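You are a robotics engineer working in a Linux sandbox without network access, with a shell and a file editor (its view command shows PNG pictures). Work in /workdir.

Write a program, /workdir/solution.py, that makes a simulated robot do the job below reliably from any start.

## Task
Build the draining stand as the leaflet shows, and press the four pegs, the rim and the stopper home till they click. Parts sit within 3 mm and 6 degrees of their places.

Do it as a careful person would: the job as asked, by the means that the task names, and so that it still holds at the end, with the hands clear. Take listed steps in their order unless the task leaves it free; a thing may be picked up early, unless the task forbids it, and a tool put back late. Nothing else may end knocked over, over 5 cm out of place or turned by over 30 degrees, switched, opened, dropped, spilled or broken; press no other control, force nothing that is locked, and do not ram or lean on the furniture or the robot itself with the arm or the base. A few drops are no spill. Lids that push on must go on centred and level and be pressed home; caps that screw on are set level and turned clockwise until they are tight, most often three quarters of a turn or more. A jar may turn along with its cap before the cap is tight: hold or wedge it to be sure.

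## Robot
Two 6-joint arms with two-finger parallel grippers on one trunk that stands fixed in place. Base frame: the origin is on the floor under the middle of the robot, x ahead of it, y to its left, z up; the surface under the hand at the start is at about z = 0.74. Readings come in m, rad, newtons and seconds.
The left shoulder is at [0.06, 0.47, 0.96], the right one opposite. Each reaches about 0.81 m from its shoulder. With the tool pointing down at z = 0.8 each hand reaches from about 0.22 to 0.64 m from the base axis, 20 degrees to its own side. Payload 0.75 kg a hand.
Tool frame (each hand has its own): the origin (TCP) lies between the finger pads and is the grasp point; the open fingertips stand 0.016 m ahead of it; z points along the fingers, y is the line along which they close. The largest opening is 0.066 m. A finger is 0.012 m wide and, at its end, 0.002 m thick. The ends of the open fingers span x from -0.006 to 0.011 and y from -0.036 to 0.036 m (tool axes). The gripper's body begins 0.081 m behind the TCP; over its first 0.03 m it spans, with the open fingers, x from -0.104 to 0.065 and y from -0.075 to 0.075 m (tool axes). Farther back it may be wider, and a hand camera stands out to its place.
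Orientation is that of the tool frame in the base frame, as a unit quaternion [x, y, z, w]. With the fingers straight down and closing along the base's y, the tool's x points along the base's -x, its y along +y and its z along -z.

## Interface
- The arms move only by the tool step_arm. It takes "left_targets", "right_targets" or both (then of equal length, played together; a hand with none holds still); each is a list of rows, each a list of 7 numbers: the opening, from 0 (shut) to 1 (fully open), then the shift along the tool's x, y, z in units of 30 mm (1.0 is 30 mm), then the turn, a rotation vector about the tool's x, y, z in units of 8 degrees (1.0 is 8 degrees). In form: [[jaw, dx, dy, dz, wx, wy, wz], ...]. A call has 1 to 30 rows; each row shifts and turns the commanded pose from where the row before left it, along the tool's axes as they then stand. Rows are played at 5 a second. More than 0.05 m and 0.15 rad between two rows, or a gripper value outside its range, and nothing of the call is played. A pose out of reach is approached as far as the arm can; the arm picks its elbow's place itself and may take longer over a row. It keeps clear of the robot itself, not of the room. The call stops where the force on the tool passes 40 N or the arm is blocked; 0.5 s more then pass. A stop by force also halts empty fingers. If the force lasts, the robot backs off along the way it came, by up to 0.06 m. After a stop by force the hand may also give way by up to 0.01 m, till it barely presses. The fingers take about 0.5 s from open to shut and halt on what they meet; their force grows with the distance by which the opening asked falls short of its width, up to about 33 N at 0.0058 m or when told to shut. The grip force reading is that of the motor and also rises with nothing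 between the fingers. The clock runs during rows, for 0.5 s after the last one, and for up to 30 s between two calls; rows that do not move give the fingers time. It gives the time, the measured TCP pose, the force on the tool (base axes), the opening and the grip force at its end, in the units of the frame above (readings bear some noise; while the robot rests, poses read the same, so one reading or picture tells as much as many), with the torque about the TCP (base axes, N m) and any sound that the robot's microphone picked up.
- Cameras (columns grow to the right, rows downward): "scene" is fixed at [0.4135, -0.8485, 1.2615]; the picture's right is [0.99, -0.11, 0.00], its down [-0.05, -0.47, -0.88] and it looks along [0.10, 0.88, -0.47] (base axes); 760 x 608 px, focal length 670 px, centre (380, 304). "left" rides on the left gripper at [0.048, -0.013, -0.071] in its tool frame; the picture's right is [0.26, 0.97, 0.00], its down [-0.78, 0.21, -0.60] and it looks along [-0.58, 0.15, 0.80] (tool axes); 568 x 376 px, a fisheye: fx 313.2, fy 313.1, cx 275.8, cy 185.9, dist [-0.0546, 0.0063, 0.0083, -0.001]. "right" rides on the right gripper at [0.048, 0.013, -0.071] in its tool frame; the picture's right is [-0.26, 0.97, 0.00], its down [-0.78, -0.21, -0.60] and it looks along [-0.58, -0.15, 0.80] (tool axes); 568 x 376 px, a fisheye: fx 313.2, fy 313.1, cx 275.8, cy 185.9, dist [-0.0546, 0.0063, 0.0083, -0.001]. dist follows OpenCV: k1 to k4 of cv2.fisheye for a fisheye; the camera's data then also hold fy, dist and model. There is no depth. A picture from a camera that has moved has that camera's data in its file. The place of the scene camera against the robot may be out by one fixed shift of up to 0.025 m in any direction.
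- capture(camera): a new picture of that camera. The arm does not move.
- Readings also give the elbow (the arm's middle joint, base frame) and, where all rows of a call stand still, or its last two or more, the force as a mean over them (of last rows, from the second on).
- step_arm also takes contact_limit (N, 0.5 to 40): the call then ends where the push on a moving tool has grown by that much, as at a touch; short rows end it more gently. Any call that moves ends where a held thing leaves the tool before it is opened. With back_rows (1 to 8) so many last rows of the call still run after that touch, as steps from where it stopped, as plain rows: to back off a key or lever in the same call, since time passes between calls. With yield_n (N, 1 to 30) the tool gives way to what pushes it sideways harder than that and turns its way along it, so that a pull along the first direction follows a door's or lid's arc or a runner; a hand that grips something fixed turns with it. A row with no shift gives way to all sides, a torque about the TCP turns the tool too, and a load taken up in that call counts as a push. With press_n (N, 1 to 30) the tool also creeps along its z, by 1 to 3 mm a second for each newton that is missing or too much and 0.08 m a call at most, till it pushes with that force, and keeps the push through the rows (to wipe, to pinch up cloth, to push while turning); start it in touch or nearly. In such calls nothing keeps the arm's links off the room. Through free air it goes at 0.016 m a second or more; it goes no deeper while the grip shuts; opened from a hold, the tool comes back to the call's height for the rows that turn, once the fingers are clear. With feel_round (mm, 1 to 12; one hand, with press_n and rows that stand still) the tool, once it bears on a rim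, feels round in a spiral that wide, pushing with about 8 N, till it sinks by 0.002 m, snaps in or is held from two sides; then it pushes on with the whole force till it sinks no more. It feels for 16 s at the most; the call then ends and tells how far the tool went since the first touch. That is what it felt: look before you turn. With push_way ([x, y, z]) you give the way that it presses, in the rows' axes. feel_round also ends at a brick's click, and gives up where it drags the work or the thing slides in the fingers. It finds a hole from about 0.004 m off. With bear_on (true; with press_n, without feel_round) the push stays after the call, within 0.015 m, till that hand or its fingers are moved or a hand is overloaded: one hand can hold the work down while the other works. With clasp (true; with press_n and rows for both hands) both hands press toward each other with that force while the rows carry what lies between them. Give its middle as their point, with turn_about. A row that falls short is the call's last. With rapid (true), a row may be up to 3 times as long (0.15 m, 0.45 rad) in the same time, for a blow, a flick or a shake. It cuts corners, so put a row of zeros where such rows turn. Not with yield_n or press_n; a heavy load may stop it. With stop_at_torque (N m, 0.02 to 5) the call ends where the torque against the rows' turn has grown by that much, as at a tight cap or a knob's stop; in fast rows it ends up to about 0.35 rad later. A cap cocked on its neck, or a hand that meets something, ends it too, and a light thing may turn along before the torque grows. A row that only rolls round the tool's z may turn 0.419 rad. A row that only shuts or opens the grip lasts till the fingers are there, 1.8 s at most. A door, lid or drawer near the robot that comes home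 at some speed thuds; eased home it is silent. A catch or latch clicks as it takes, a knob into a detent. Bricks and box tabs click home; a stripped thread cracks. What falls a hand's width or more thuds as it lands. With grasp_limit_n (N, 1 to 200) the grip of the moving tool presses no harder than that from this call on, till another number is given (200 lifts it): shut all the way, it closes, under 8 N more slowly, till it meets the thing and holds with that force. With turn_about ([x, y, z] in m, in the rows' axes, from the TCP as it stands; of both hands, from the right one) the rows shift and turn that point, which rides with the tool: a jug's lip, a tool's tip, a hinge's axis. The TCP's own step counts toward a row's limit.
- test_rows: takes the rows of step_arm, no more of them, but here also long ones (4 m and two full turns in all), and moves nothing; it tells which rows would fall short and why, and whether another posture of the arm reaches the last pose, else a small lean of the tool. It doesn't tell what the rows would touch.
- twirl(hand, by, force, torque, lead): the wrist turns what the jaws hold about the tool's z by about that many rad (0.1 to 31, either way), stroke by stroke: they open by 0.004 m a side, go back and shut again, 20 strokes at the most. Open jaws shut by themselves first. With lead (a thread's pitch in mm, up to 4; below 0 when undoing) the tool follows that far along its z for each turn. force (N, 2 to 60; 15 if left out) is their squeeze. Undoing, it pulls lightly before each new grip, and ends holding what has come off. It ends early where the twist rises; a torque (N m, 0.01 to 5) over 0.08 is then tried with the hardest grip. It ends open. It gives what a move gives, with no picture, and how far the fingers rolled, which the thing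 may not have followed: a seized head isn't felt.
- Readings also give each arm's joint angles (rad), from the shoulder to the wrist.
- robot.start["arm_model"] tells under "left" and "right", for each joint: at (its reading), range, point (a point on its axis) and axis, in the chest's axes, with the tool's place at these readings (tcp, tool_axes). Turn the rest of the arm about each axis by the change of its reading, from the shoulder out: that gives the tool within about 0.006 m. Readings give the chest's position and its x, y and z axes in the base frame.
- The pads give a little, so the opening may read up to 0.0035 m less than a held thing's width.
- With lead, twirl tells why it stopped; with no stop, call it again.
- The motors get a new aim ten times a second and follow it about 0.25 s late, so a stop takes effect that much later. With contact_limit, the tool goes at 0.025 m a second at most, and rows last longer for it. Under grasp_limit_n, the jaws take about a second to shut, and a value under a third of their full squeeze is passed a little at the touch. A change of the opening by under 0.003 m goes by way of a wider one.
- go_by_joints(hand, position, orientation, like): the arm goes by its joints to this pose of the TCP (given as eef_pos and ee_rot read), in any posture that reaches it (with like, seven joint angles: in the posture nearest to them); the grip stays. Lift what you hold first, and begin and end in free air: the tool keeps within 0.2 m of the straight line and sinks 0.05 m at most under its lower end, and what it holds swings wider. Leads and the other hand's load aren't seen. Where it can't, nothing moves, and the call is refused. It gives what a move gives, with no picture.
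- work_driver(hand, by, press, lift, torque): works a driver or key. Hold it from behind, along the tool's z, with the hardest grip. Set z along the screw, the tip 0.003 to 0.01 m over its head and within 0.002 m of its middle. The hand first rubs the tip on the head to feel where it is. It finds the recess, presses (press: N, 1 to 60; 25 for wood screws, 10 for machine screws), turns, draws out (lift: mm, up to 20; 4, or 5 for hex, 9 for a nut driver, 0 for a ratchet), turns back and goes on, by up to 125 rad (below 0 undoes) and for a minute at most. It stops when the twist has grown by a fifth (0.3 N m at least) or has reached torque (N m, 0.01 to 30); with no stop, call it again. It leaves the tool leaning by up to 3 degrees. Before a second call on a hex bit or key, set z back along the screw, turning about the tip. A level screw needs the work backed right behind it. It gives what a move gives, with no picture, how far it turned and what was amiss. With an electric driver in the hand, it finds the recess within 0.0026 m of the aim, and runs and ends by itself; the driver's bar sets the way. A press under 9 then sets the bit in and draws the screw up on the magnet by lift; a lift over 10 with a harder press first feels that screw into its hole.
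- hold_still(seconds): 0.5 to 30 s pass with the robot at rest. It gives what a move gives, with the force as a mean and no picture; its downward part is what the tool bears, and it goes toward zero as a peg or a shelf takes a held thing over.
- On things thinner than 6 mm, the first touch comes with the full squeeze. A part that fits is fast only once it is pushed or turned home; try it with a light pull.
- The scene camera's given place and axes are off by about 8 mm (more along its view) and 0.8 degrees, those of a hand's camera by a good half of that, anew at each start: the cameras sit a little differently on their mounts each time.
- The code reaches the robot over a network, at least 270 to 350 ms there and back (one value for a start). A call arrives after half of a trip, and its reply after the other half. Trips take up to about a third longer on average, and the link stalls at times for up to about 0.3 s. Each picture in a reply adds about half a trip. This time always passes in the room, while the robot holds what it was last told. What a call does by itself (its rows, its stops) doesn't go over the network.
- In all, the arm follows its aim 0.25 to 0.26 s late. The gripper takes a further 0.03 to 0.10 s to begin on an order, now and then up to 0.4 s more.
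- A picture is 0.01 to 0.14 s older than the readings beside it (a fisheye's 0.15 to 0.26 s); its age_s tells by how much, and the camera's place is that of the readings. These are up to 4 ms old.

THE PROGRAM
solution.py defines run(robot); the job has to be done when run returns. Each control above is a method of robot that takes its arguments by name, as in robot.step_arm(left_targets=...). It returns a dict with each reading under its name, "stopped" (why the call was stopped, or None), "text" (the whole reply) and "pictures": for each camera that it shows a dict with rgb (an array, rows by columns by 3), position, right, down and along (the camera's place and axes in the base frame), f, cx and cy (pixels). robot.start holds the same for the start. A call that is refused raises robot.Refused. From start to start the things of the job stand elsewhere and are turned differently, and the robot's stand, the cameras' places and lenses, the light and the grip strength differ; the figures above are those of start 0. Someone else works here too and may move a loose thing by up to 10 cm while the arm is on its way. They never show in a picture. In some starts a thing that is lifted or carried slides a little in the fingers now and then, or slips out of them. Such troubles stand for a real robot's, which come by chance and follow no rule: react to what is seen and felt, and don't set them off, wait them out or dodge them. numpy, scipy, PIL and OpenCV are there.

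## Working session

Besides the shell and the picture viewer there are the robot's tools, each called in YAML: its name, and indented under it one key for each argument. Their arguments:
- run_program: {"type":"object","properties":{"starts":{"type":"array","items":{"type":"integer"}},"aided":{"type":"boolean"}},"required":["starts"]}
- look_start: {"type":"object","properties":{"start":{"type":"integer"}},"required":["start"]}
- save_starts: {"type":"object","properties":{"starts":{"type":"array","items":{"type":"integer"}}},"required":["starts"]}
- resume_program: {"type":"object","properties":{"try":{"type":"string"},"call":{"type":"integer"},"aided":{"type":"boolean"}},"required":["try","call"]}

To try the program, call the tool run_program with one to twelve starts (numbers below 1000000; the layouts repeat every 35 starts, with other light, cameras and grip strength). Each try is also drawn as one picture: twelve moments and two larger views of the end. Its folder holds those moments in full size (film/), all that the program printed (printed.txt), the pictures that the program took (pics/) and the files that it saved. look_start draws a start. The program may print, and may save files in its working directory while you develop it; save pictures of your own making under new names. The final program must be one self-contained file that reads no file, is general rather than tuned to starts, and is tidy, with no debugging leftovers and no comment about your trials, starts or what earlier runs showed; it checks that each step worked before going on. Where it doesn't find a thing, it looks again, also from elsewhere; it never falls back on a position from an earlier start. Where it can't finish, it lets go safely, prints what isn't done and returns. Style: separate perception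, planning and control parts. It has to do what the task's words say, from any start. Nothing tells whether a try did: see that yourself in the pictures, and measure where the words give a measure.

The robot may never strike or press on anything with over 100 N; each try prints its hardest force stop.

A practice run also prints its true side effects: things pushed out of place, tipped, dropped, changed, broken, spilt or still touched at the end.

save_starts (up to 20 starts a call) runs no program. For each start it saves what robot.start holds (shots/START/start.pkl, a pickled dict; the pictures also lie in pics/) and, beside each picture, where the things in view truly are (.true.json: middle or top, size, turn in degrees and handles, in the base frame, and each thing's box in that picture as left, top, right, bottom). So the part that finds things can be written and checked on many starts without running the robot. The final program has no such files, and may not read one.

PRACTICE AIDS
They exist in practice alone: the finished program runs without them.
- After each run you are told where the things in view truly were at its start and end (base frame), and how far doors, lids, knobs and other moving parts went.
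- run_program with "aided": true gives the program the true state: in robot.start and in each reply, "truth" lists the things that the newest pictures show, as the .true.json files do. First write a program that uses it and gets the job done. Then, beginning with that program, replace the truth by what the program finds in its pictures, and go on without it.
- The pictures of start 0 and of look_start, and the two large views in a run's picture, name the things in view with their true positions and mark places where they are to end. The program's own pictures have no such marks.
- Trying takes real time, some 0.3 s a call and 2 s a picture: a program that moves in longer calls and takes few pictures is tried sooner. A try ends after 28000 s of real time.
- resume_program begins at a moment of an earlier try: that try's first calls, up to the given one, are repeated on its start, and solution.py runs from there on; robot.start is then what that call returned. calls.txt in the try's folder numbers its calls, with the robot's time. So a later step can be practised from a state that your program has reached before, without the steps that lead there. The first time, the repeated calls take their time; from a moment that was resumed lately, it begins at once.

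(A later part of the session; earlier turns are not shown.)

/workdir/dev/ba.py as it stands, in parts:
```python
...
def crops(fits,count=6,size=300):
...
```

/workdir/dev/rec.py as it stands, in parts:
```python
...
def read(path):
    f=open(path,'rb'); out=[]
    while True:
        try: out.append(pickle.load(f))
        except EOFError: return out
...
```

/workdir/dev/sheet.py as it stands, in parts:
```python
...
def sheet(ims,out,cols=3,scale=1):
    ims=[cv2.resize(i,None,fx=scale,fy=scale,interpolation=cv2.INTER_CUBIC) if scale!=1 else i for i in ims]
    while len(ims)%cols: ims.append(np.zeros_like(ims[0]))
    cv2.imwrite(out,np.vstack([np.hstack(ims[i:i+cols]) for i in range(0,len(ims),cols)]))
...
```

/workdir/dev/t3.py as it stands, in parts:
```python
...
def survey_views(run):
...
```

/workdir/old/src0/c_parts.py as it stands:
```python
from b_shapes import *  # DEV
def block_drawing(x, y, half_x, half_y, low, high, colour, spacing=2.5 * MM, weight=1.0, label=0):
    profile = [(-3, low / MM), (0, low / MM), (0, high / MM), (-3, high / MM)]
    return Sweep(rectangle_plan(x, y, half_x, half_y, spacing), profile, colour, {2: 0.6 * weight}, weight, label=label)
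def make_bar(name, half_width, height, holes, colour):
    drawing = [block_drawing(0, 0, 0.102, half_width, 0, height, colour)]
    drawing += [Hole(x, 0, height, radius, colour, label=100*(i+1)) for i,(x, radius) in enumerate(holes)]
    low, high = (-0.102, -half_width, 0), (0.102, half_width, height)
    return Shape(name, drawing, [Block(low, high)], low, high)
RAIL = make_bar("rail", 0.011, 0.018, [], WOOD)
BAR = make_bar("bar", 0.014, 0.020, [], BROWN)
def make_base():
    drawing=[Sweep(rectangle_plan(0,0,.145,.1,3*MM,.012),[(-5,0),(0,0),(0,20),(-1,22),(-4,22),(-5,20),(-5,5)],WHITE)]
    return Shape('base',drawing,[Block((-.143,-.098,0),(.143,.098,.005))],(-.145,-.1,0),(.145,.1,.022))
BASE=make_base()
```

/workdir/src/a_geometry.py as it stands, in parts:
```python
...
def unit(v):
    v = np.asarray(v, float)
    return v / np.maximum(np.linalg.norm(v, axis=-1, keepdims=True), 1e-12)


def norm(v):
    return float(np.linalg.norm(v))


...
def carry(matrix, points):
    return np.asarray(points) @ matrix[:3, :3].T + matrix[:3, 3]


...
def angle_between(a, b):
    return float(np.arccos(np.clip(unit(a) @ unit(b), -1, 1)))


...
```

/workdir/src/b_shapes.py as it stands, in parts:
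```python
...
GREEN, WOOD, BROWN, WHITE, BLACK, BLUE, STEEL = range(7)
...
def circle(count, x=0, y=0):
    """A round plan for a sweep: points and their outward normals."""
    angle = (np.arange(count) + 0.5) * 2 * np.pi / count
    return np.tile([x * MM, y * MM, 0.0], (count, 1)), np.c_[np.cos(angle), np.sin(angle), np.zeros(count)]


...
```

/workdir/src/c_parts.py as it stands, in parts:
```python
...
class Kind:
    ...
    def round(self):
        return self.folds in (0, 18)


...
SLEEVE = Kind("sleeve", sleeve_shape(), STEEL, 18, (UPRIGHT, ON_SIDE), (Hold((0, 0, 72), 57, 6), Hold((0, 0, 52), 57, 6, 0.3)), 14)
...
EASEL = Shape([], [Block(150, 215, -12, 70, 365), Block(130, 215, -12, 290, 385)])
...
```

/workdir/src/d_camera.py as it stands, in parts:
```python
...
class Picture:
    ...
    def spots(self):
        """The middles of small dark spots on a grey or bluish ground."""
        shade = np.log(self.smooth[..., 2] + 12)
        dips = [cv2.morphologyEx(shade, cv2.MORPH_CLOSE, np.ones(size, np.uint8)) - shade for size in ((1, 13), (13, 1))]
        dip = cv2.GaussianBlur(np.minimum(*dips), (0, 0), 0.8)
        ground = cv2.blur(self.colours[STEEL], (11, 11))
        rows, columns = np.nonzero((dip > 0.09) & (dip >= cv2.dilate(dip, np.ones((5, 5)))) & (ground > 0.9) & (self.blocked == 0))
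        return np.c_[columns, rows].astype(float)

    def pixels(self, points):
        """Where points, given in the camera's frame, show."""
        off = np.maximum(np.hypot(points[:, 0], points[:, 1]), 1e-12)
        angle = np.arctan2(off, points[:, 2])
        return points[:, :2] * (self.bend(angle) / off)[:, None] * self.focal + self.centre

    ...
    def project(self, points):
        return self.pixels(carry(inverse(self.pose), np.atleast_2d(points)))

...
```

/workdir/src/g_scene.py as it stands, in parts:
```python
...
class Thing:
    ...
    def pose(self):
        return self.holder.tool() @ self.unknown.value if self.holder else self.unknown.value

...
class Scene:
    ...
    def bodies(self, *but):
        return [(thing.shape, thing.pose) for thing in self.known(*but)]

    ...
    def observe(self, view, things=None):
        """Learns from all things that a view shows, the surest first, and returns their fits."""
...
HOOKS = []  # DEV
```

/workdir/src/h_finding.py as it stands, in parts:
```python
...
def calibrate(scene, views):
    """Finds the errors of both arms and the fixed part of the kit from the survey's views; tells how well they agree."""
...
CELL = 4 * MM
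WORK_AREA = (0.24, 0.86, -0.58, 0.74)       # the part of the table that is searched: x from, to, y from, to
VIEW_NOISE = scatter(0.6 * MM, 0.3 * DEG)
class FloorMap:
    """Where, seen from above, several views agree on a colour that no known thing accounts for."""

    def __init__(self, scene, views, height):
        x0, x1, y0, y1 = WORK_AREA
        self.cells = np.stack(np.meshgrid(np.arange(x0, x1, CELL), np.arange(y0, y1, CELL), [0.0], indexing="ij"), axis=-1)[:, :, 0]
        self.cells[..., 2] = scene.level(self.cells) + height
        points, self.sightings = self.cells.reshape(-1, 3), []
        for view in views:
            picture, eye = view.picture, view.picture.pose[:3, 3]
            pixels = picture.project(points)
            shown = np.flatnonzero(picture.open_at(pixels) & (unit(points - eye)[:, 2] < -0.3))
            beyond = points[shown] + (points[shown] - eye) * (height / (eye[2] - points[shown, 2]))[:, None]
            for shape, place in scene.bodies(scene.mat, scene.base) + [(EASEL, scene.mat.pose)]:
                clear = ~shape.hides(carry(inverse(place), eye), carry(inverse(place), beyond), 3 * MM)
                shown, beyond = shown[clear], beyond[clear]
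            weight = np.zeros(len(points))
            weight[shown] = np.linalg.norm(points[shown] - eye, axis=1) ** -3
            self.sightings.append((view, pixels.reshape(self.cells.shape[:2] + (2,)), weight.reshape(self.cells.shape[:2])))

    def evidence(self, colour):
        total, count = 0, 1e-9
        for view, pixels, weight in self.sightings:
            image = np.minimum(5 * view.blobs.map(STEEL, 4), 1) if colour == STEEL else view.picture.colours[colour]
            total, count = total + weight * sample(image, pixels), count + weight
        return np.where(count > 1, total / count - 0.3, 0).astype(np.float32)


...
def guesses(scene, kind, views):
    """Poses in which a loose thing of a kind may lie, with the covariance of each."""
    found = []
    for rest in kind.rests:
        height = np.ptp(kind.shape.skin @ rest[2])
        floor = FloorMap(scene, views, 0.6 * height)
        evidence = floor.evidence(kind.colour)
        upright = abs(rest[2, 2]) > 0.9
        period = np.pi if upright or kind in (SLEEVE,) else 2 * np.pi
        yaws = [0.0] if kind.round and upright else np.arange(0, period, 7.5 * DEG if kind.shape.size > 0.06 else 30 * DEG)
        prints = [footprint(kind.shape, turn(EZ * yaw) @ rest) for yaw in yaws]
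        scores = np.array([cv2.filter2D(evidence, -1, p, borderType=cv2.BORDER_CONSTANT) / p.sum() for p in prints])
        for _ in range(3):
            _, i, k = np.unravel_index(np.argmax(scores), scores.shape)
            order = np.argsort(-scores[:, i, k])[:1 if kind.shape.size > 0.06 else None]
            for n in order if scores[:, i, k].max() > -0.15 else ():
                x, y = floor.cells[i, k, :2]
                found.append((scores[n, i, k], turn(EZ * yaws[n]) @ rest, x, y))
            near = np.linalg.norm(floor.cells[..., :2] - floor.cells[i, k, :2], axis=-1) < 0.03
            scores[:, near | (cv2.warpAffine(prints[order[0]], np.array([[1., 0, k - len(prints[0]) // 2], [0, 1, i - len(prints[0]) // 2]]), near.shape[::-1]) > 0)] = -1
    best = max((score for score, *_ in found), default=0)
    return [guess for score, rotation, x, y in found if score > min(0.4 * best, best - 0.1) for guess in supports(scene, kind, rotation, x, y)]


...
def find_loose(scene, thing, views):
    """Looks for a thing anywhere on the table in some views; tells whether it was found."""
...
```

View /workdir/v/sv7.png

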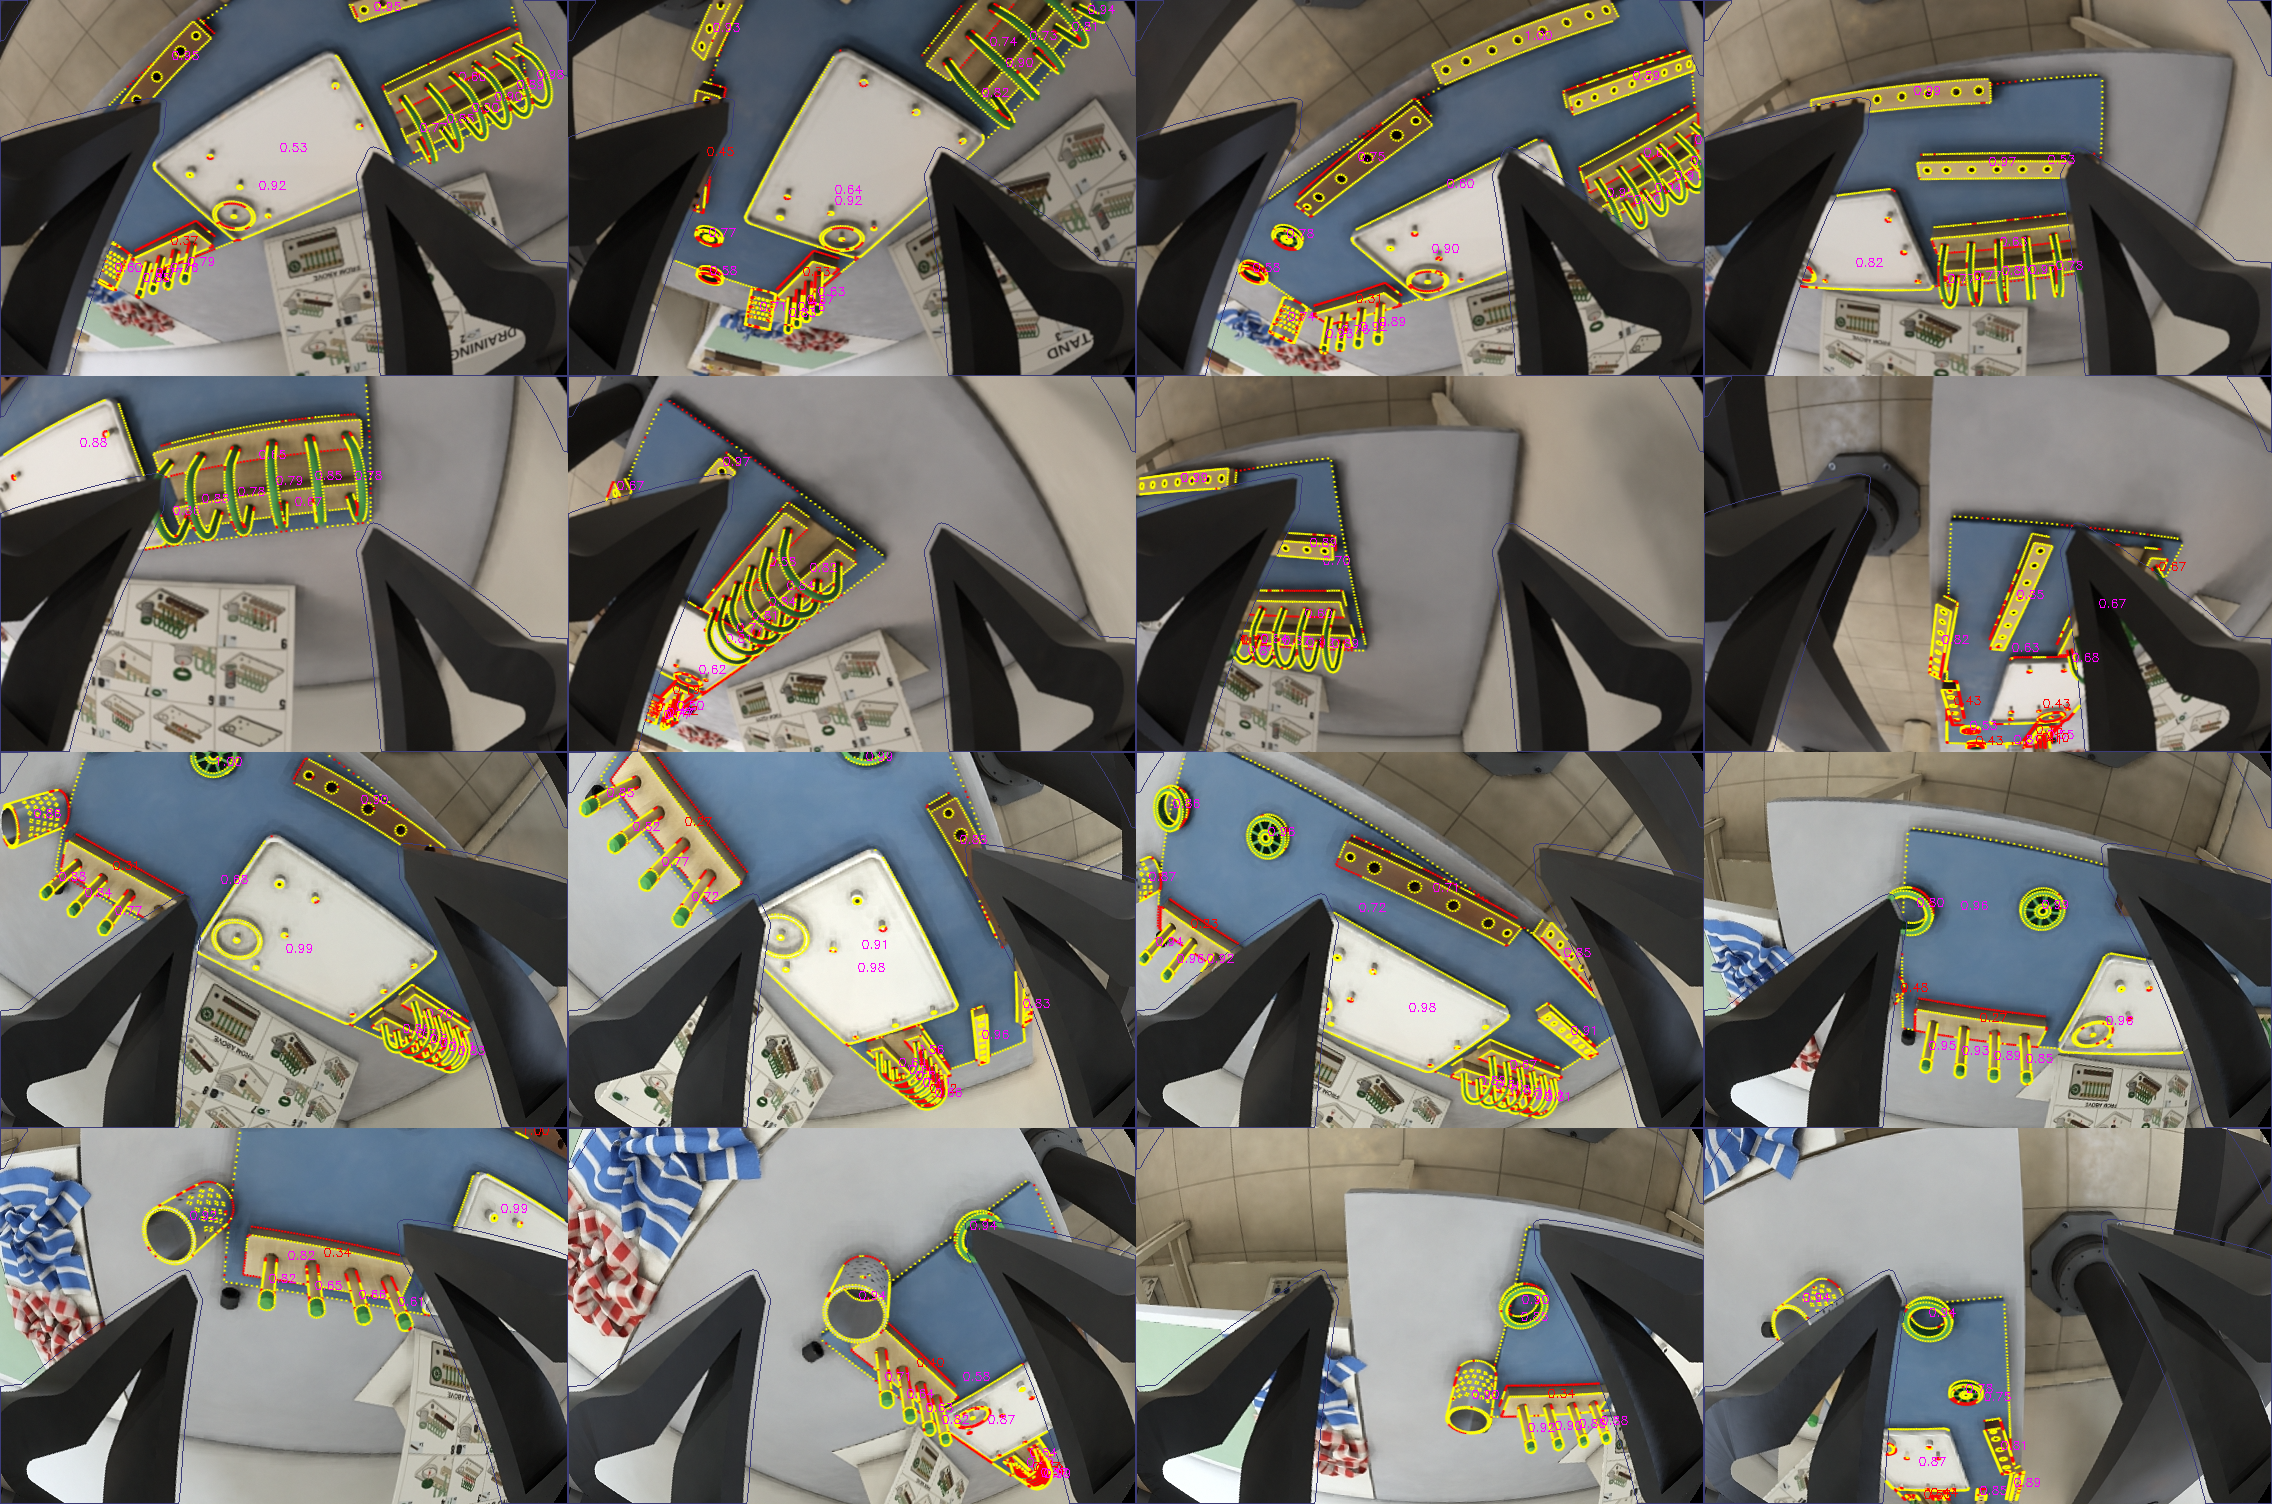

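```bash
cd /workdir/src; cat > ../dev/ed.py <<'E'
def sub(f,a,b,n=1):
    f='/workdir/src/'+f; s=open(f).read(); assert a in s,(f,a); assert n!=1 or s.count(a)==1,(f,a,s.count(a)); open(f,'w').write(s.replace(a,b))
def between(f,a,b,new):
    f='/workdir/src/'+f; s=open(f).read(); i=s.index(a); k=s.index(b,i+1) if b else len(s); open(f,'w').write(s[:i]+new+s[k:])
E
cd ../dev; python3 - <<'E'
from ed import *
sub('h_finding.py','WORK_AREA = (0.24, 0.86, -0.58, 0.74)       # the part of the table that is searched: x from, to, y from, to','WORK_AREA = (-0.19, 0.37, -0.62, 0.62)      # the table top round the middle of the mat: x from, to, y from, to')
sub('h_finding.py','x0, x1, y0, y1 = WORK_AREA','x0, x1, y0, y1 = WORK_AREA + np.repeat(scene.mat.pose[:2, 3], 2)')
E
(OMP_NUM_THREADS=1 python3 t3.py 7 15 20 21 29 24 > /tmp/a.txt &  OMP_NUM_THREADS=1 python3 t3.py 33 6 17 28 34 > /tmp/b.txt; wait); cat /tmp/a.txt /tmp/b.txt
```

```text
7 agree 0.72 time 7+19 yaw -90.5 base [-1 -6  0] T0/0 hoop [ 1 -5 -2] T0/0 peg [-3 -6  0] T0/0
    peg bar 0.78 [-1 -4  0] T0/0 | rail 0.86 [ 1 -5  0] T0/0 | rail 0.81 [ 0 -4 -1] T26/29 | sleeve 0.81 [-4 -5 -1] T13/13 | rim 0.84 at [ 456.84 -379.73  759.48] T0 | grid 0.84 [-3 -4  0] T0/0 | stopper 0.95 at [ 707.78 -380.88  751.55] T90
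15 agree 0.73 time 6+16 yaw -89.8 base [ 1 -1  0] T0/0 hoop [ 0  0 -2] T0/0 peg [2 0 0] T0/0
    peg bar 0.84 [ 1 -1  0] T1/0 | rail 0.92 [ 0 -1  0] T0/0 | rail 0.88 [ 0 -1 -1] T0/0 | sleeve 0.22 LOST | rim 0.78 at [ 453.79 -279.72  759.8 ] T0 | grid 0.88 [ 2 -1 -1] T0/0 | stopper 0.89 at [ 596.32 -308.19  751.88] T90
20 agree 0.67 time 7+15 yaw -90.9 base [  2 -10  -1] T0/0 hoop [  6 -10  -2] T1/0 peg [ -1 -10  -1] T0/0
    peg bar 0.84 [ 1 -7  0] T0/0 | rail 0.89 [ 5 -7 -1] T1/0 | rail 0.84 [ 9 -9 -1] T0/0 | sleeve 0.19 LOST | rim 0.73 at [ 404.23 -299.    759.55] T0 | grid 0.69 [-1 -6 -1] T31/31 | stopper 0.72 at [ 507.54 -212.64  761.92] T0
21 agree 0.70 time 6+13 yaw -90.2 base [-10  -1   0] T0/0 hoop [-9 -1 -2] T1/0 peg [-10  -1   0] T0/0
    peg bar 0.87 [-9  0  0] T0/0 | rail 0.87 [-9 -1  0] T1/0 | rail 0.84 [-8 -1  0] T1/0 | sleeve 0.72 [-10   0   0] T0/0 | rim 0.77 at [ 358.24 -397.95  755.42] T20 | grid 0.92 [-10   0  -1] T0/0 | stopper 0.95 at [ 319.39 -132.84  761.97] T0
29 agree 0.74 time 7+14 yaw 95.2 base [ 5 -5  0] T0/0 hoop [ 8 -5 -2] T0/0 peg [ 2 -6 -1] T0/0
    peg bar 0.82 [ 5 -2  0] T0/0 | rail 0.91 [10 -2 -1] T0/0 | rail 0.89 [12 -6 -1] T0/0 | sleeve 0.83 [ 0 -4  0] T0/0 | rim 0.86 at [ 336.64 -348.07  759.64] T0 | grid 0.82 [-1 -5 -1] T18/19 | stopper 0.85 at [ 363.36 -117.54  761.97] T0
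24 agree 0.68 time 6+14 yaw -89.9 base [-2  0  0] T0/0 hoop [-2  0 -2] T1/0 peg [-1  1  0] T0/0
    peg bar 0.72 [-2  0 -1] T0/0 | rail 0.76 [-2  0  0] T0/0 | rail 0.75 [-3  0 -1] T0/0 | sleeve 0.60 [2 1 0] T90/90 | rim 0.74 at [ 463.18 -308.29  759.46] T0 | grid 0.79 [-1  2  0] T1/0 | stopper 0.82 at [ 326.92 -110.98  761.73] T0
33 agree 0.75 time 7+17 yaw -90.2 base [ 2 -4  0] T0/0 hoop [ 3 -4 -2] T0/0 peg [ 1 -3  0] T0/0
    peg bar 0.85 [ 3 -2  0] T0/0 | rail 0.86 [ 5 -3 -1] T0/0 | rail 0.84 [ 3 -2  0] T0/0 | sleeve 0.67 [ 0 -4 -1] T15/14 | rim 0.74 at [ 319.95 -221.99  760.08] T0 | grid 0.90 [ 1 -4 -1] T0/0 | stopper 0.93 at [ 397.16 -228.11  761.93] T0
6 agree 0.72 time 7+20 yaw -89.8 base [ 4 -3  0] T0/0 hoop [ 4 -3 -2] T0/0 peg [ 4 -3  0] T0/0
    peg bar 0.82 [ 4 -3  0] T0/0 | rail 0.90 [ 5 -3 -1] T0/0 | rail 0.88 [ 4 -3  0] T0/0 | sleeve 0.72 [ 3 -3  0] T0/0 | rim 0.80 at [ 357.7  -164.45  759.6 ] T0 | grid 0.84 [ 3 -3  0] T0/0 | stopper 0.96 at [280.66 -23.76 761.96] T0
17 agree 0.70 time 6+14 yaw -89.9 base [ 0 -7  0] T0/0 hoop [ 3 -7 -1] T1/0 peg [-1 -6  0] T0/0
    peg bar 0.77 [ 1 -6  0] T0/0 | rail 0.86 [ 4 -6  0] T1/0 | rail 0.84 [ 4 -6  1] T1/0 | sleeve 0.72 [-2 -5  0] T0/0 | rim 0.86 at [ 336.33 -333.64  759.79] T0 | grid 0.76 [-3 -8 -1] T1/0 | stopper 0.84 at [ 406.7  -206.2   762.06] T0
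28 agree 0.70 time 6+16 yaw -89.3 base [-14   7   0] T0/0 hoop [-16   7  -1] T0/0 peg [-12   8  -1] T1/0
    peg bar 0.81 [-13   5   0] T1/0 | rail 0.78 [-17   5   0] T1/0 | rail 0.74 [-17   3  -1] T28/29 | sleeve 0.24 LOST | rim 0.78 at [ 583.46 -351.69  748.95] T1 | grid 0.82 [-9  7 -1] T0/0 | stopper 0.89 at [ 519.65 -298.64  761.76] T0
34 agree 0.67 time 7+12 yaw -89.6 base [1 5 0] T0/0 hoop [ 0  6 -2] T0/0 peg [ 4  6 -1] T1/0
    peg bar 0.81 [2 4 0] T0/0 | rail 0.93 [-1  5 -1] T0/0 | rail 0.79 [0 5 0] T1/0 | sleeve 0.49 [8 4 0] T90/90 | rim 0.83 at [ 461.74 -268.74  759.94] T0 | grid 0.73 [ 4  7 -1] T0/0 | stopper 0.95 at [ 392.51 -216.31  762.25] T0
```

```bash
cd /workdir/dev; cat > t4.py <<'E'
from t3 import *
ims=[]
for s in sys.argv[1:]:
    fn=f'/tmp/cal{s}.pkl'
    S,V,truth=survey_views(f'009_start{s}'); calibrate(S,V)
    for t in[S.bar,*S.rails]: find_loose(S,t,V)
    HOOKS[:]=[lambda n,*a: print(np.round(carry(a[2],a[1].shape.middle)*1e3),'T',round(angle_between(a[2][:3,2],EZ)/DEG),'->',np.round(carry(a[3],a[1].shape.middle)*1e3),round(a[4],2)) if n=='trial' and a[4]>.15 else None]
    print([t['centre'] for t in truth if 'cutl' in t['name']]); find_loose(S,S.sleeve,V); HOOKS[:]=[]; S.sleeve.found=False
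    E=FloorMap(S,V,.05).evidence(STEEL); im=cv2.resize((np.clip(E+.3,0,1)*255).astype(np.uint8),(568,376)); ims.append(np.dstack([im]*3))
    for k in(11,12):
        im=np.ascontiguousarray(V[k].picture.rgb[:,:,::-1])
        for u in V[k].picture.spots: cv2.circle(im,tuple(map(int,u)),1,(0,0,255),-1)
        ims.append(im)
sheet(ims,'../v/s.png',3)
E
python3 t4.py 15 20 28
```

```text
[[0.54, -0.161, 0.794]]
[616.   5. 780.] T 90 -> [609.  -6. 780.] 0.17
[616.   5. 780.] T 90 -> [609.  18. 780.] 0.19
[616.   5. 780.] T 90 -> [616.   5. 780.] 0.18
[616.   5. 780.] T 90 -> [609.  30. 780.] 0.19
[616.   5. 780.] T 90 -> [617.   1. 780.] 0.22
[616.   5. 780.] T 90 -> [609. -18. 780.] 0.19
[612. -35. 780.] T 90 -> [620. -30. 780.] 0.18
[612. -35. 780.] T 90 -> [595.  11. 780.] 0.16
[612. -35. 780.] T 90 -> [619. -19. 780.] 0.18
[612. -35. 780.] T 90 -> [612. -35. 780.] 0.15
[668.   9. 780.] T 90 -> [668.   9. 780.] 0.17
[668.   9. 774.] T 98 -> [670.   9. 774.] 0.18
[668.   9. 780.] T 90 -> [668.   9. 780.] 0.16
[668.   9. 780.] T 90 -> [670.   9. 780.] 0.2
[668.   9. 780.] T 90 -> [668.   9. 780.] 0.15
[668.   9. 780.] T 90 -> [668.   9. 780.] 0.17
[[0.446, -0.14, 0.794]]
[ 553. -100.  794.] T 0 -> [ 548. -105.  794.] 0.16
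[553. -68. 794.] T 0 -> [553. -68. 794.] 0.16
[565. -68. 780.] T 90 -> [568. -71. 780.] 0.19
[565. -68. 780.] T 90 -> [566. -68. 780.] 0.17
[565. -68. 780.] T 90 -> [565. -68. 780.] 0.18
[565. -68. 780.] T 90 -> [565. -68. 780.] 0.19
[565. -68. 780.] T 90 -> [565. -68. 780.] 0.18
[565. -68. 780.] T 90 -> [552. -72. 780.] 0.17
[[0.538, -0.208, 0.794]]
[646. -45. 794.] T 0 -> [646. -45. 794.] 0.18
[654.  -9. 794.] T 0 -> [647.  -8. 794.] 0.19
[670. -41. 768.] T 90 -> [665. -37. 768.] 0.21
[670. -41. 769.] T 90 -> [666. -42. 767.] 0.2
[670. -41. 780.] T 90 -> [666. -41. 780.] 0.21
[670. -41. 771.] T 94 -> [670. -37. 771.] 0.18
[670. -41. 773.] T 97 -> [668. -41. 774.] 0.19
[670. -41. 780.] T 90 -> [670. -41. 780.] 0.19
[670. -41. 774.] T 97 -> [715. -48. 774.] 0.23
[670. -41. 780.] T 90 -> [664. -34. 780.] 0.22
[670. -41. 773.] T 96 -> [670. -41. 773.] 0.18
[670. -41. 776.] T 101 -> [663. -35. 775.] 0.17
[670. -41. 780.] T 90 -> [687. -33. 780.] 0.19
[670. -41. 773.] T 96 -> [709. -42. 774.] 0.21
[670. -41. 776.] T 102 -> [690. -40. 777.] 0.18
[670. -41. 780.] T 90 -> [653. -48. 780.] 0.2
[670. -41. 774.] T 98 -> [663. -36. 774.] 0.2
[670. -41. 779.] T 106 -> [669. -43. 778.] 0.17
[638. -57. 780.] T 90 -> [651. -48. 780.] 0.21
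[638. -57. 780.] T 90 -> [638. -57. 780.] 0.15
[638. -57. 780.] T 90 -> [636. -51. 780.] 0.23
[638. -57. 780.] T 90 -> [638. -57. 780.] 0.16
[638. -57. 780.] T 90 -> [638. -57. 780.] 0.16
[638. -57. 780.] T 90 -> [642. -58. 780.] 0.22
[638. -25. 780.] T 90 -> [636. -22. 780.] 0.16
[638. -25. 780.] T 90 -> [641. -22. 780.] 0.18
[638. -25. 780.] T 90 -> [639. -29. 780.] 0.2
[638. -25. 780.] T 90 -> [652. -35. 780.] 0.24
[638. -25. 780.] T 90 -> [651. -35. 780.] 0.21
```

View /workdir/v/s.png

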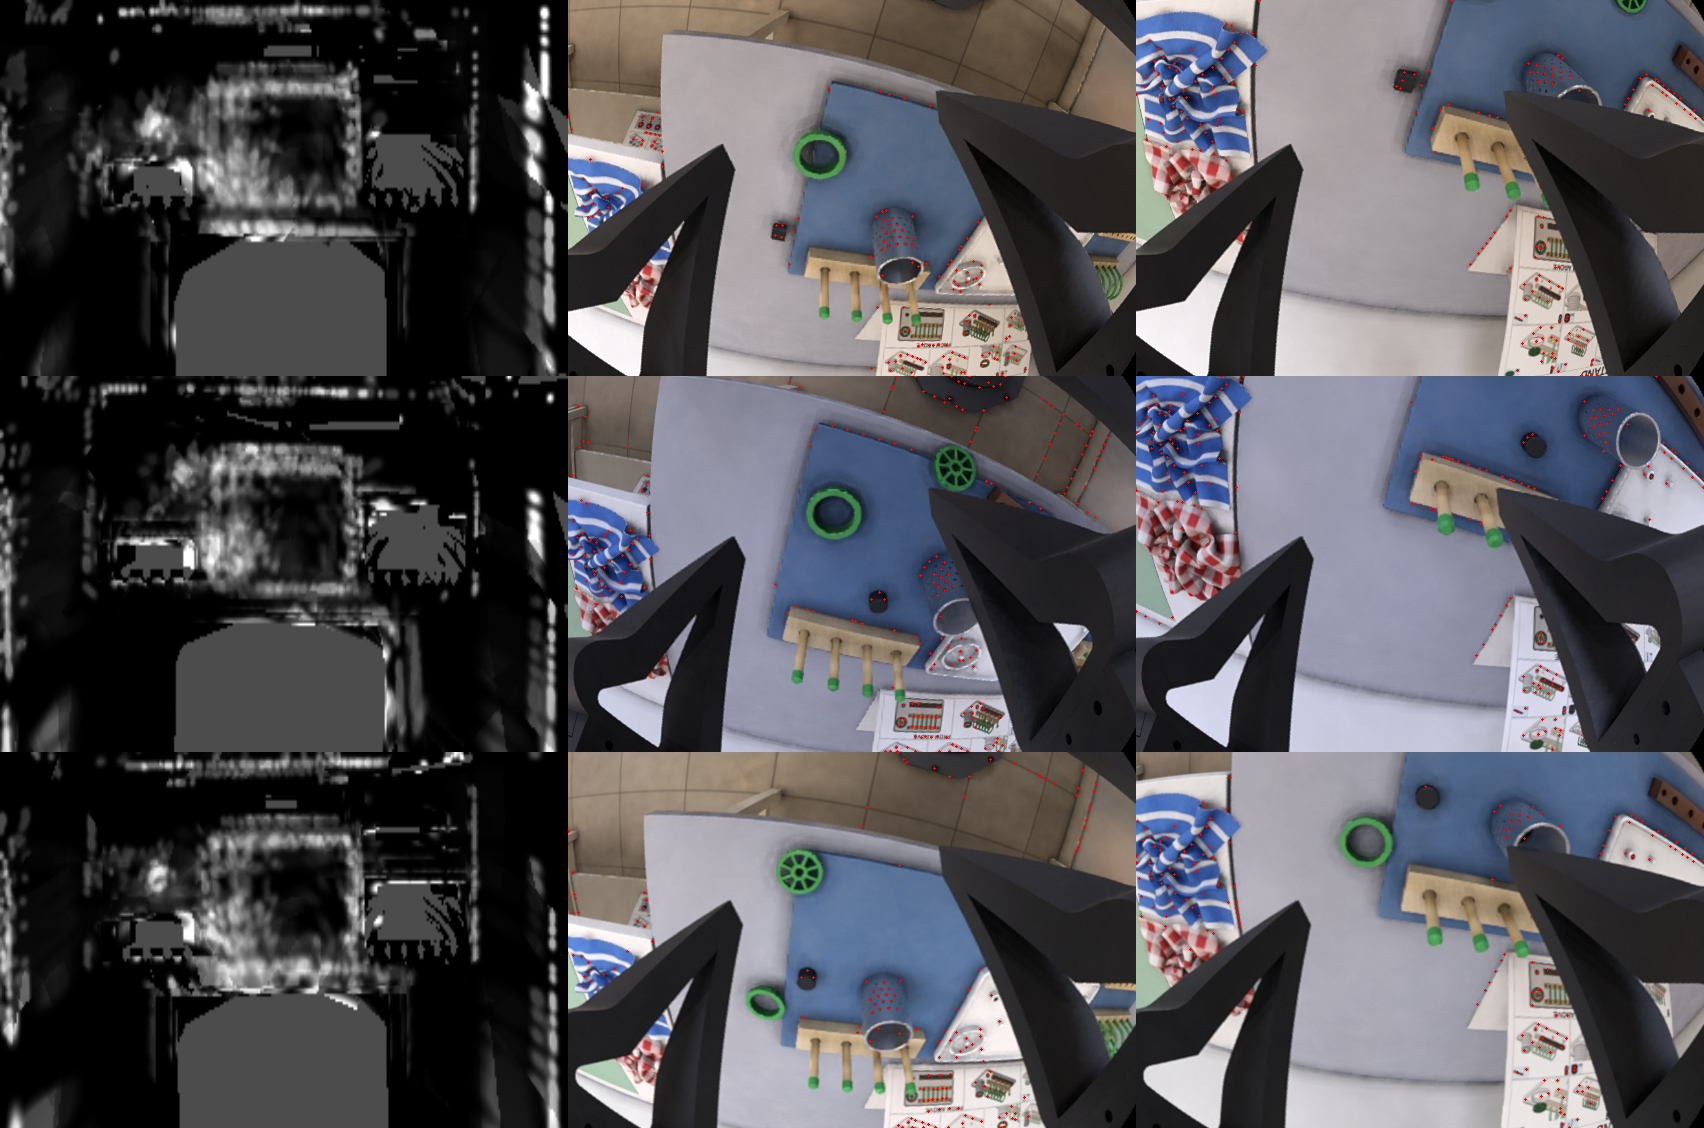

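```bash
cd /workdir/dev; python3 - <<'E'
from ed import *
between('d_camera.py','''        shade = np.log(self.smooth[..., 2] + 12)''','''    def pixels(self''','''        shade = np.log(self.smooth[..., 2] + 12)
        lines = (np.ones((1, 11)), np.ones((11, 1)), np.eye(9), np.eye(9)[::-1])
        dips = [cv2.morphologyEx(shade, cv2.MORPH_CLOSE, line.astype(np.uint8)) - shade for line in lines]
        least, most = (cv2.GaussianBlur(pick(dips, axis=0), (0, 0), 0.8) for pick in (np.min, np.max))
        ground = cv2.blur(self.colours[STEEL], (11, 11))
        peaks = (least > 0.06) & (least > 0.35 * most) & (least >= cv2.dilate(least, np.ones((5, 5))))
        rows, columns = np.nonzero(peaks & (ground > 0.9) & (self.blocked == 0))
        spots = np.c_[columns, rows].astype(float)
        return spots[np.sum(np.linalg.norm(spots[:, None] - spots, axis=2) < 45, axis=1) >= 4]

''')
sub('d_camera.py','The middles of small dark spots on','The middles of small dark spots that lie in groups on')
sub('h_finding.py','np.where(count > 1, total / count - 0.3, 0)','np.where(count > 1, total / count - 0.3, -0.25)')
sub('h_finding.py','scores[:, i, k].max() > -0.15','scores[:, i, k].max() > -0.2')
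sub('h_finding.py','''            for shape, place in scene.bodies(scene.mat, scene.base) + [(EASEL, scene.mat.pose)]:
''','''            for shape, place in scene.bodies(scene.mat, None if by_spots else scene.base) + [(EASEL, scene.mat.pose)]:
''')
sub('h_finding.py','def __init__(self, scene, views, height):','def __init__(self, scene, views, height, by_spots):')
sub('h_finding.py','FloorMap(scene, views, 0.6 * height)','FloorMap(scene, views, 0.6 * height, kind is SLEEVE)')
sub('h_finding.py','score > min(0.4 * best, best - 0.1)','score + 0.3 > 0.6 * (best + 0.3)')
E
sed -i 's/FloorMap(S,V,.05)/FloorMap(S,V,.05,True)/; s/a\[4\]>.15/a[4]>.3/' t4.py; python3 t4.py 15 20 28 34
```

```text
[[0.54, -0.161, 0.794]]
[ 524. -167.  794.] T 0 -> [ 542. -163.  794.] 0.82
[[0.446, -0.14, 0.794]]
[[0.538, -0.208, 0.794]]
[ 518. -205.  794.] T 0 -> [ 525. -202.  794.] 0.69
[[0.317, -0.442, 0.768]]
[ 306. -434.  768.] T 90 -> [ 324. -438.  768.] 0.49
[ 306. -434.  768.] T 90 -> [ 324. -439.  768.] 0.47
[ 306. -434.  768.] T 90 -> [ 324. -438.  768.] 0.48
```

View /workdir/v/s.png

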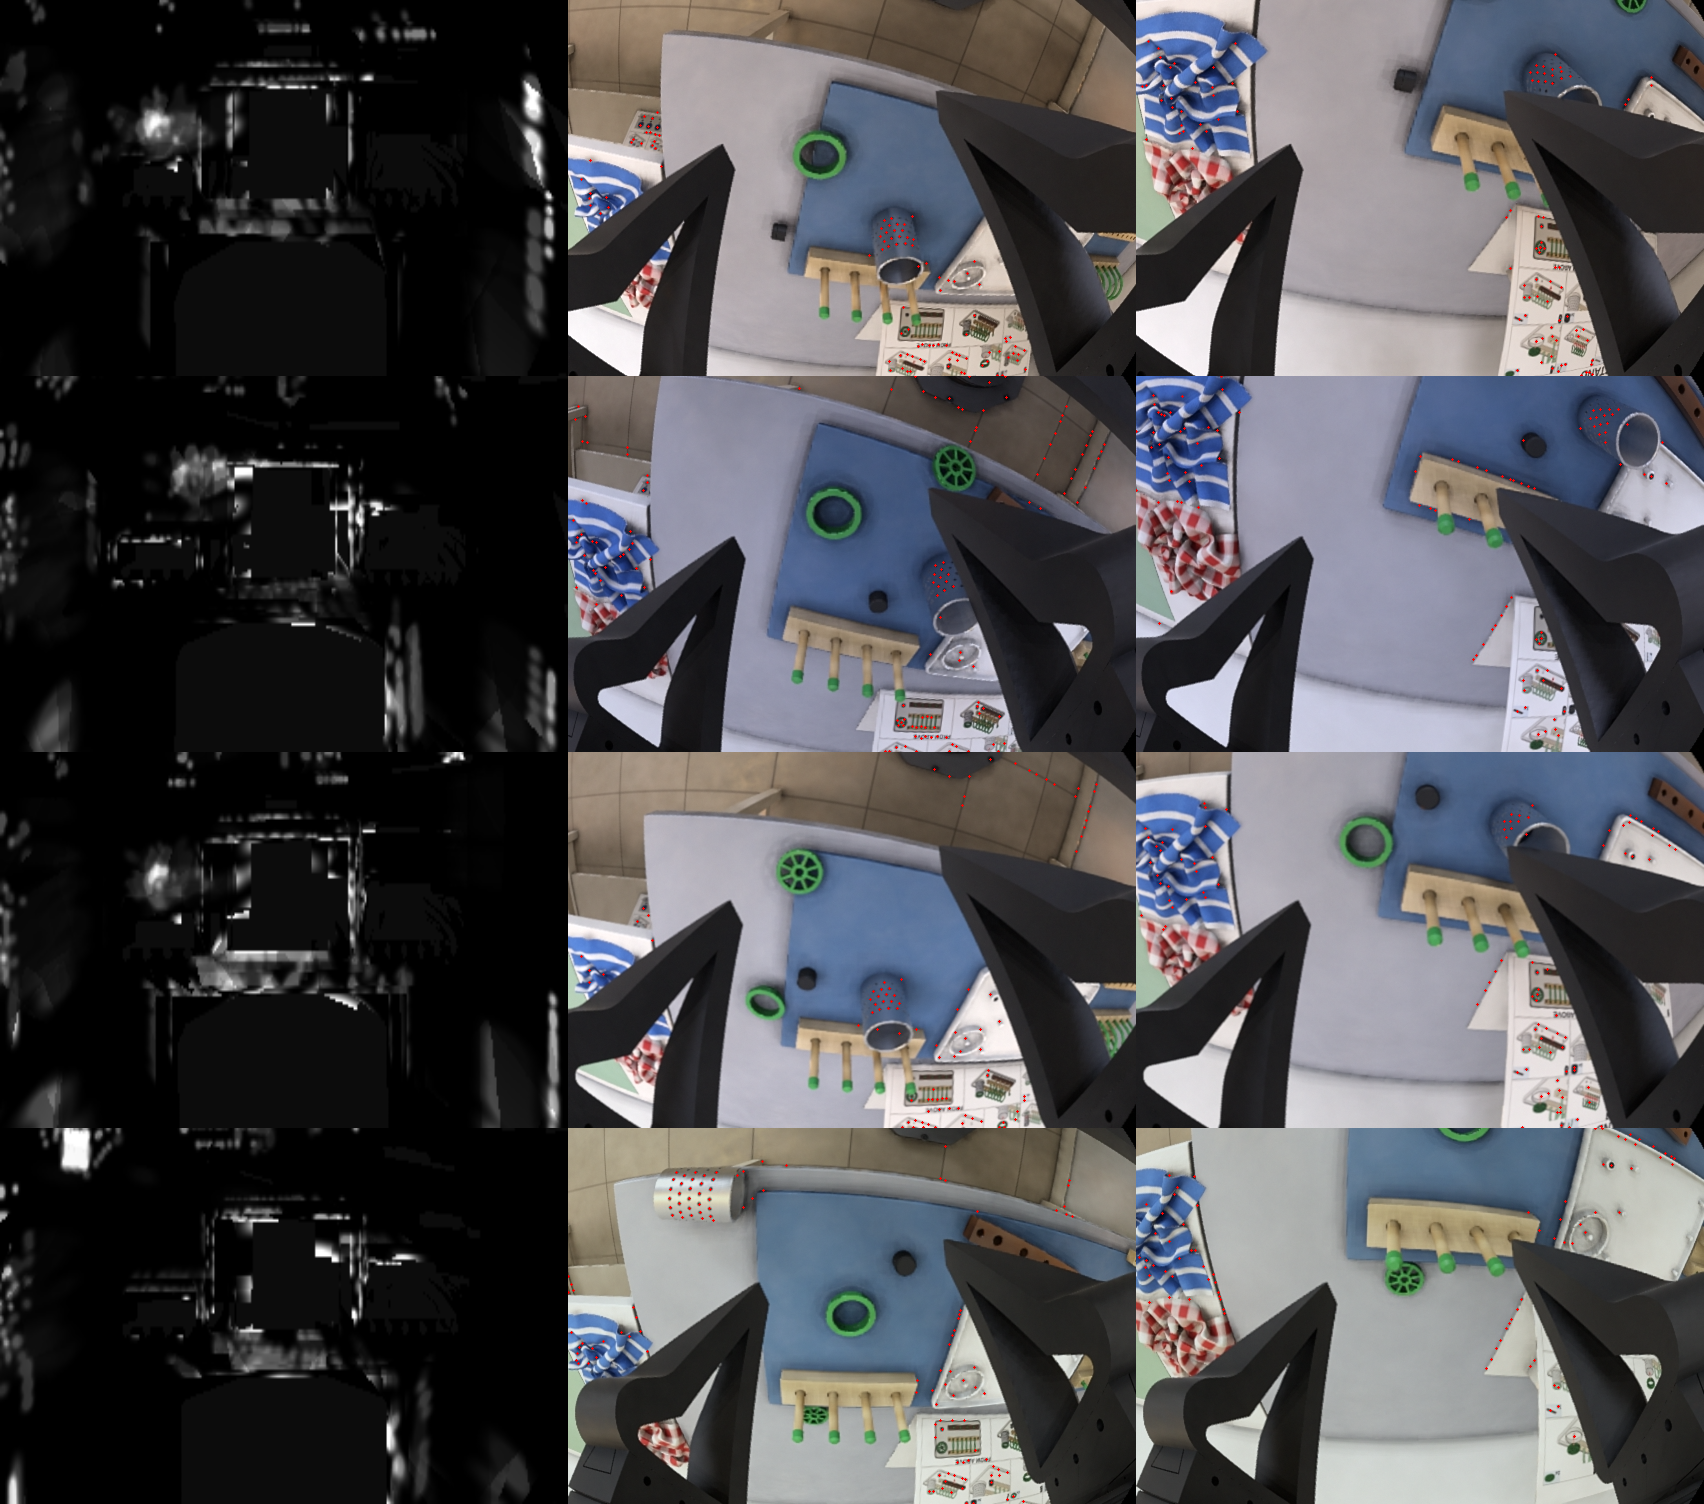

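```bash
cd /workdir/dev; python3 - <<'E'
from ed import *
sub('d_camera.py','''        return spots[np.sum(np.linalg.norm(spots[:, None] - spots, axis=2) < 45, axis=1) >= 4]
''','''        if len(spots) < 6:
            return spots[:0]
        groups = spots[np.argsort(np.linalg.norm(spots[:, None] - spots, axis=2), axis=1)[:, :6]]
        long, wide = np.linalg.svd(groups - groups.mean(axis=1, keepdims=True), compute_uv=False).T
        return spots[(wide > 0.3 * long) & (long < 70)]
''')
sub('h_finding.py','''            pixels = picture.project(points)
            shown = np.flat''','''            pixels = picture.project(points + (22 * MM * unit((eye - points) * (1, 1, 0.3)) if by_spots else 0))
            shown = np.flat''')
sub('h_finding.py','np.where(count > 1, total / count - 0.3, -0.25)','np.where(count > 0.1, total / (count + 8) - 0.3, -0.25)')
E
cat > t4.py <<'E'
from t3 import *
from ba import crops
ims=[]
for s in sys.argv[1:]:
    S,V,truth=survey_views(f'009_start{s}'); calibrate(S,V)
    for t in[S.bar,*S.rails]: find_loose(S,t,V)
    HOOKS[:]=[lambda n,*a: print(np.round(carry(a[2],a[1].shape.middle)*1e3),'T',round(angle_between(a[2][:3,2],EZ)/DEG),'->',np.round(carry(a[3],a[1].shape.middle)*1e3),round(a[4],2)) if n=='trial' and a[4]>.3 else None]
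    t0=time.time(); print([t['centre'] for t in truth if 'cutl' in t['name']]); find_loose(S,S.sleeve,V); HOOKS[:]=[]; print(time.time()-t0)
    F=[(v.picture,S.observe(v).get(S.sleeve)) for v in V]; ims+=crops([f for f in F if f[1]],4,300)
sheet(ims,'../v/s.png',4)
E
python3 t4.py 20 0 24 34
```

```text
[[0.446, -0.14, 0.794]]
[ 441. -148.  794.] T 0 -> [ 445. -148.  793.] 0.82
[ 437. -116.  794.] T 0 -> [ 445. -142.  795.] 0.31
3.0013837814331055
[[0.498, -0.407, 0.768]]
[ 512. -405.  768.] T 90 -> [ 508. -409.  768.] 0.57
[ 512. -405.  768.] T 90 -> [ 508. -409.  768.] 0.57
[ 512. -405.  768.] T 90 -> [ 508. -408.  768.] 0.62
2.4940085411071777
[[0.437, -0.464, 0.768]]
[ 440. -458.  768.] T 90 -> [ 437. -464.  768.] 0.59
[ 440. -458.  768.] T 90 -> [ 437. -464.  768.] 0.58
[ 440. -458.  768.] T 90 -> [ 438. -464.  768.] 0.6
2.743532657623291
[[0.317, -0.442, 0.768]]
[ 326. -426.  768.] T 90 -> [ 324. -438.  768.] 0.49
[ 326. -426.  768.] T 90 -> [ 324. -438.  768.] 0.49
[ 326. -426.  773.] T 96 -> [ 321. -437.  769.] 0.59
[ 326. -426.  776.] T 101 -> [ 321. -437.  771.] 0.59
[ 326. -426.  768.] T 90 -> [ 324. -439.  768.] 0.47
[ 326. -426.  773.] T 84 -> [ 321. -437.  768.] 0.59
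[ 326. -426.  776.] T 79 -> [ 321. -437.  768.] 0.59
4.167377948760986
```

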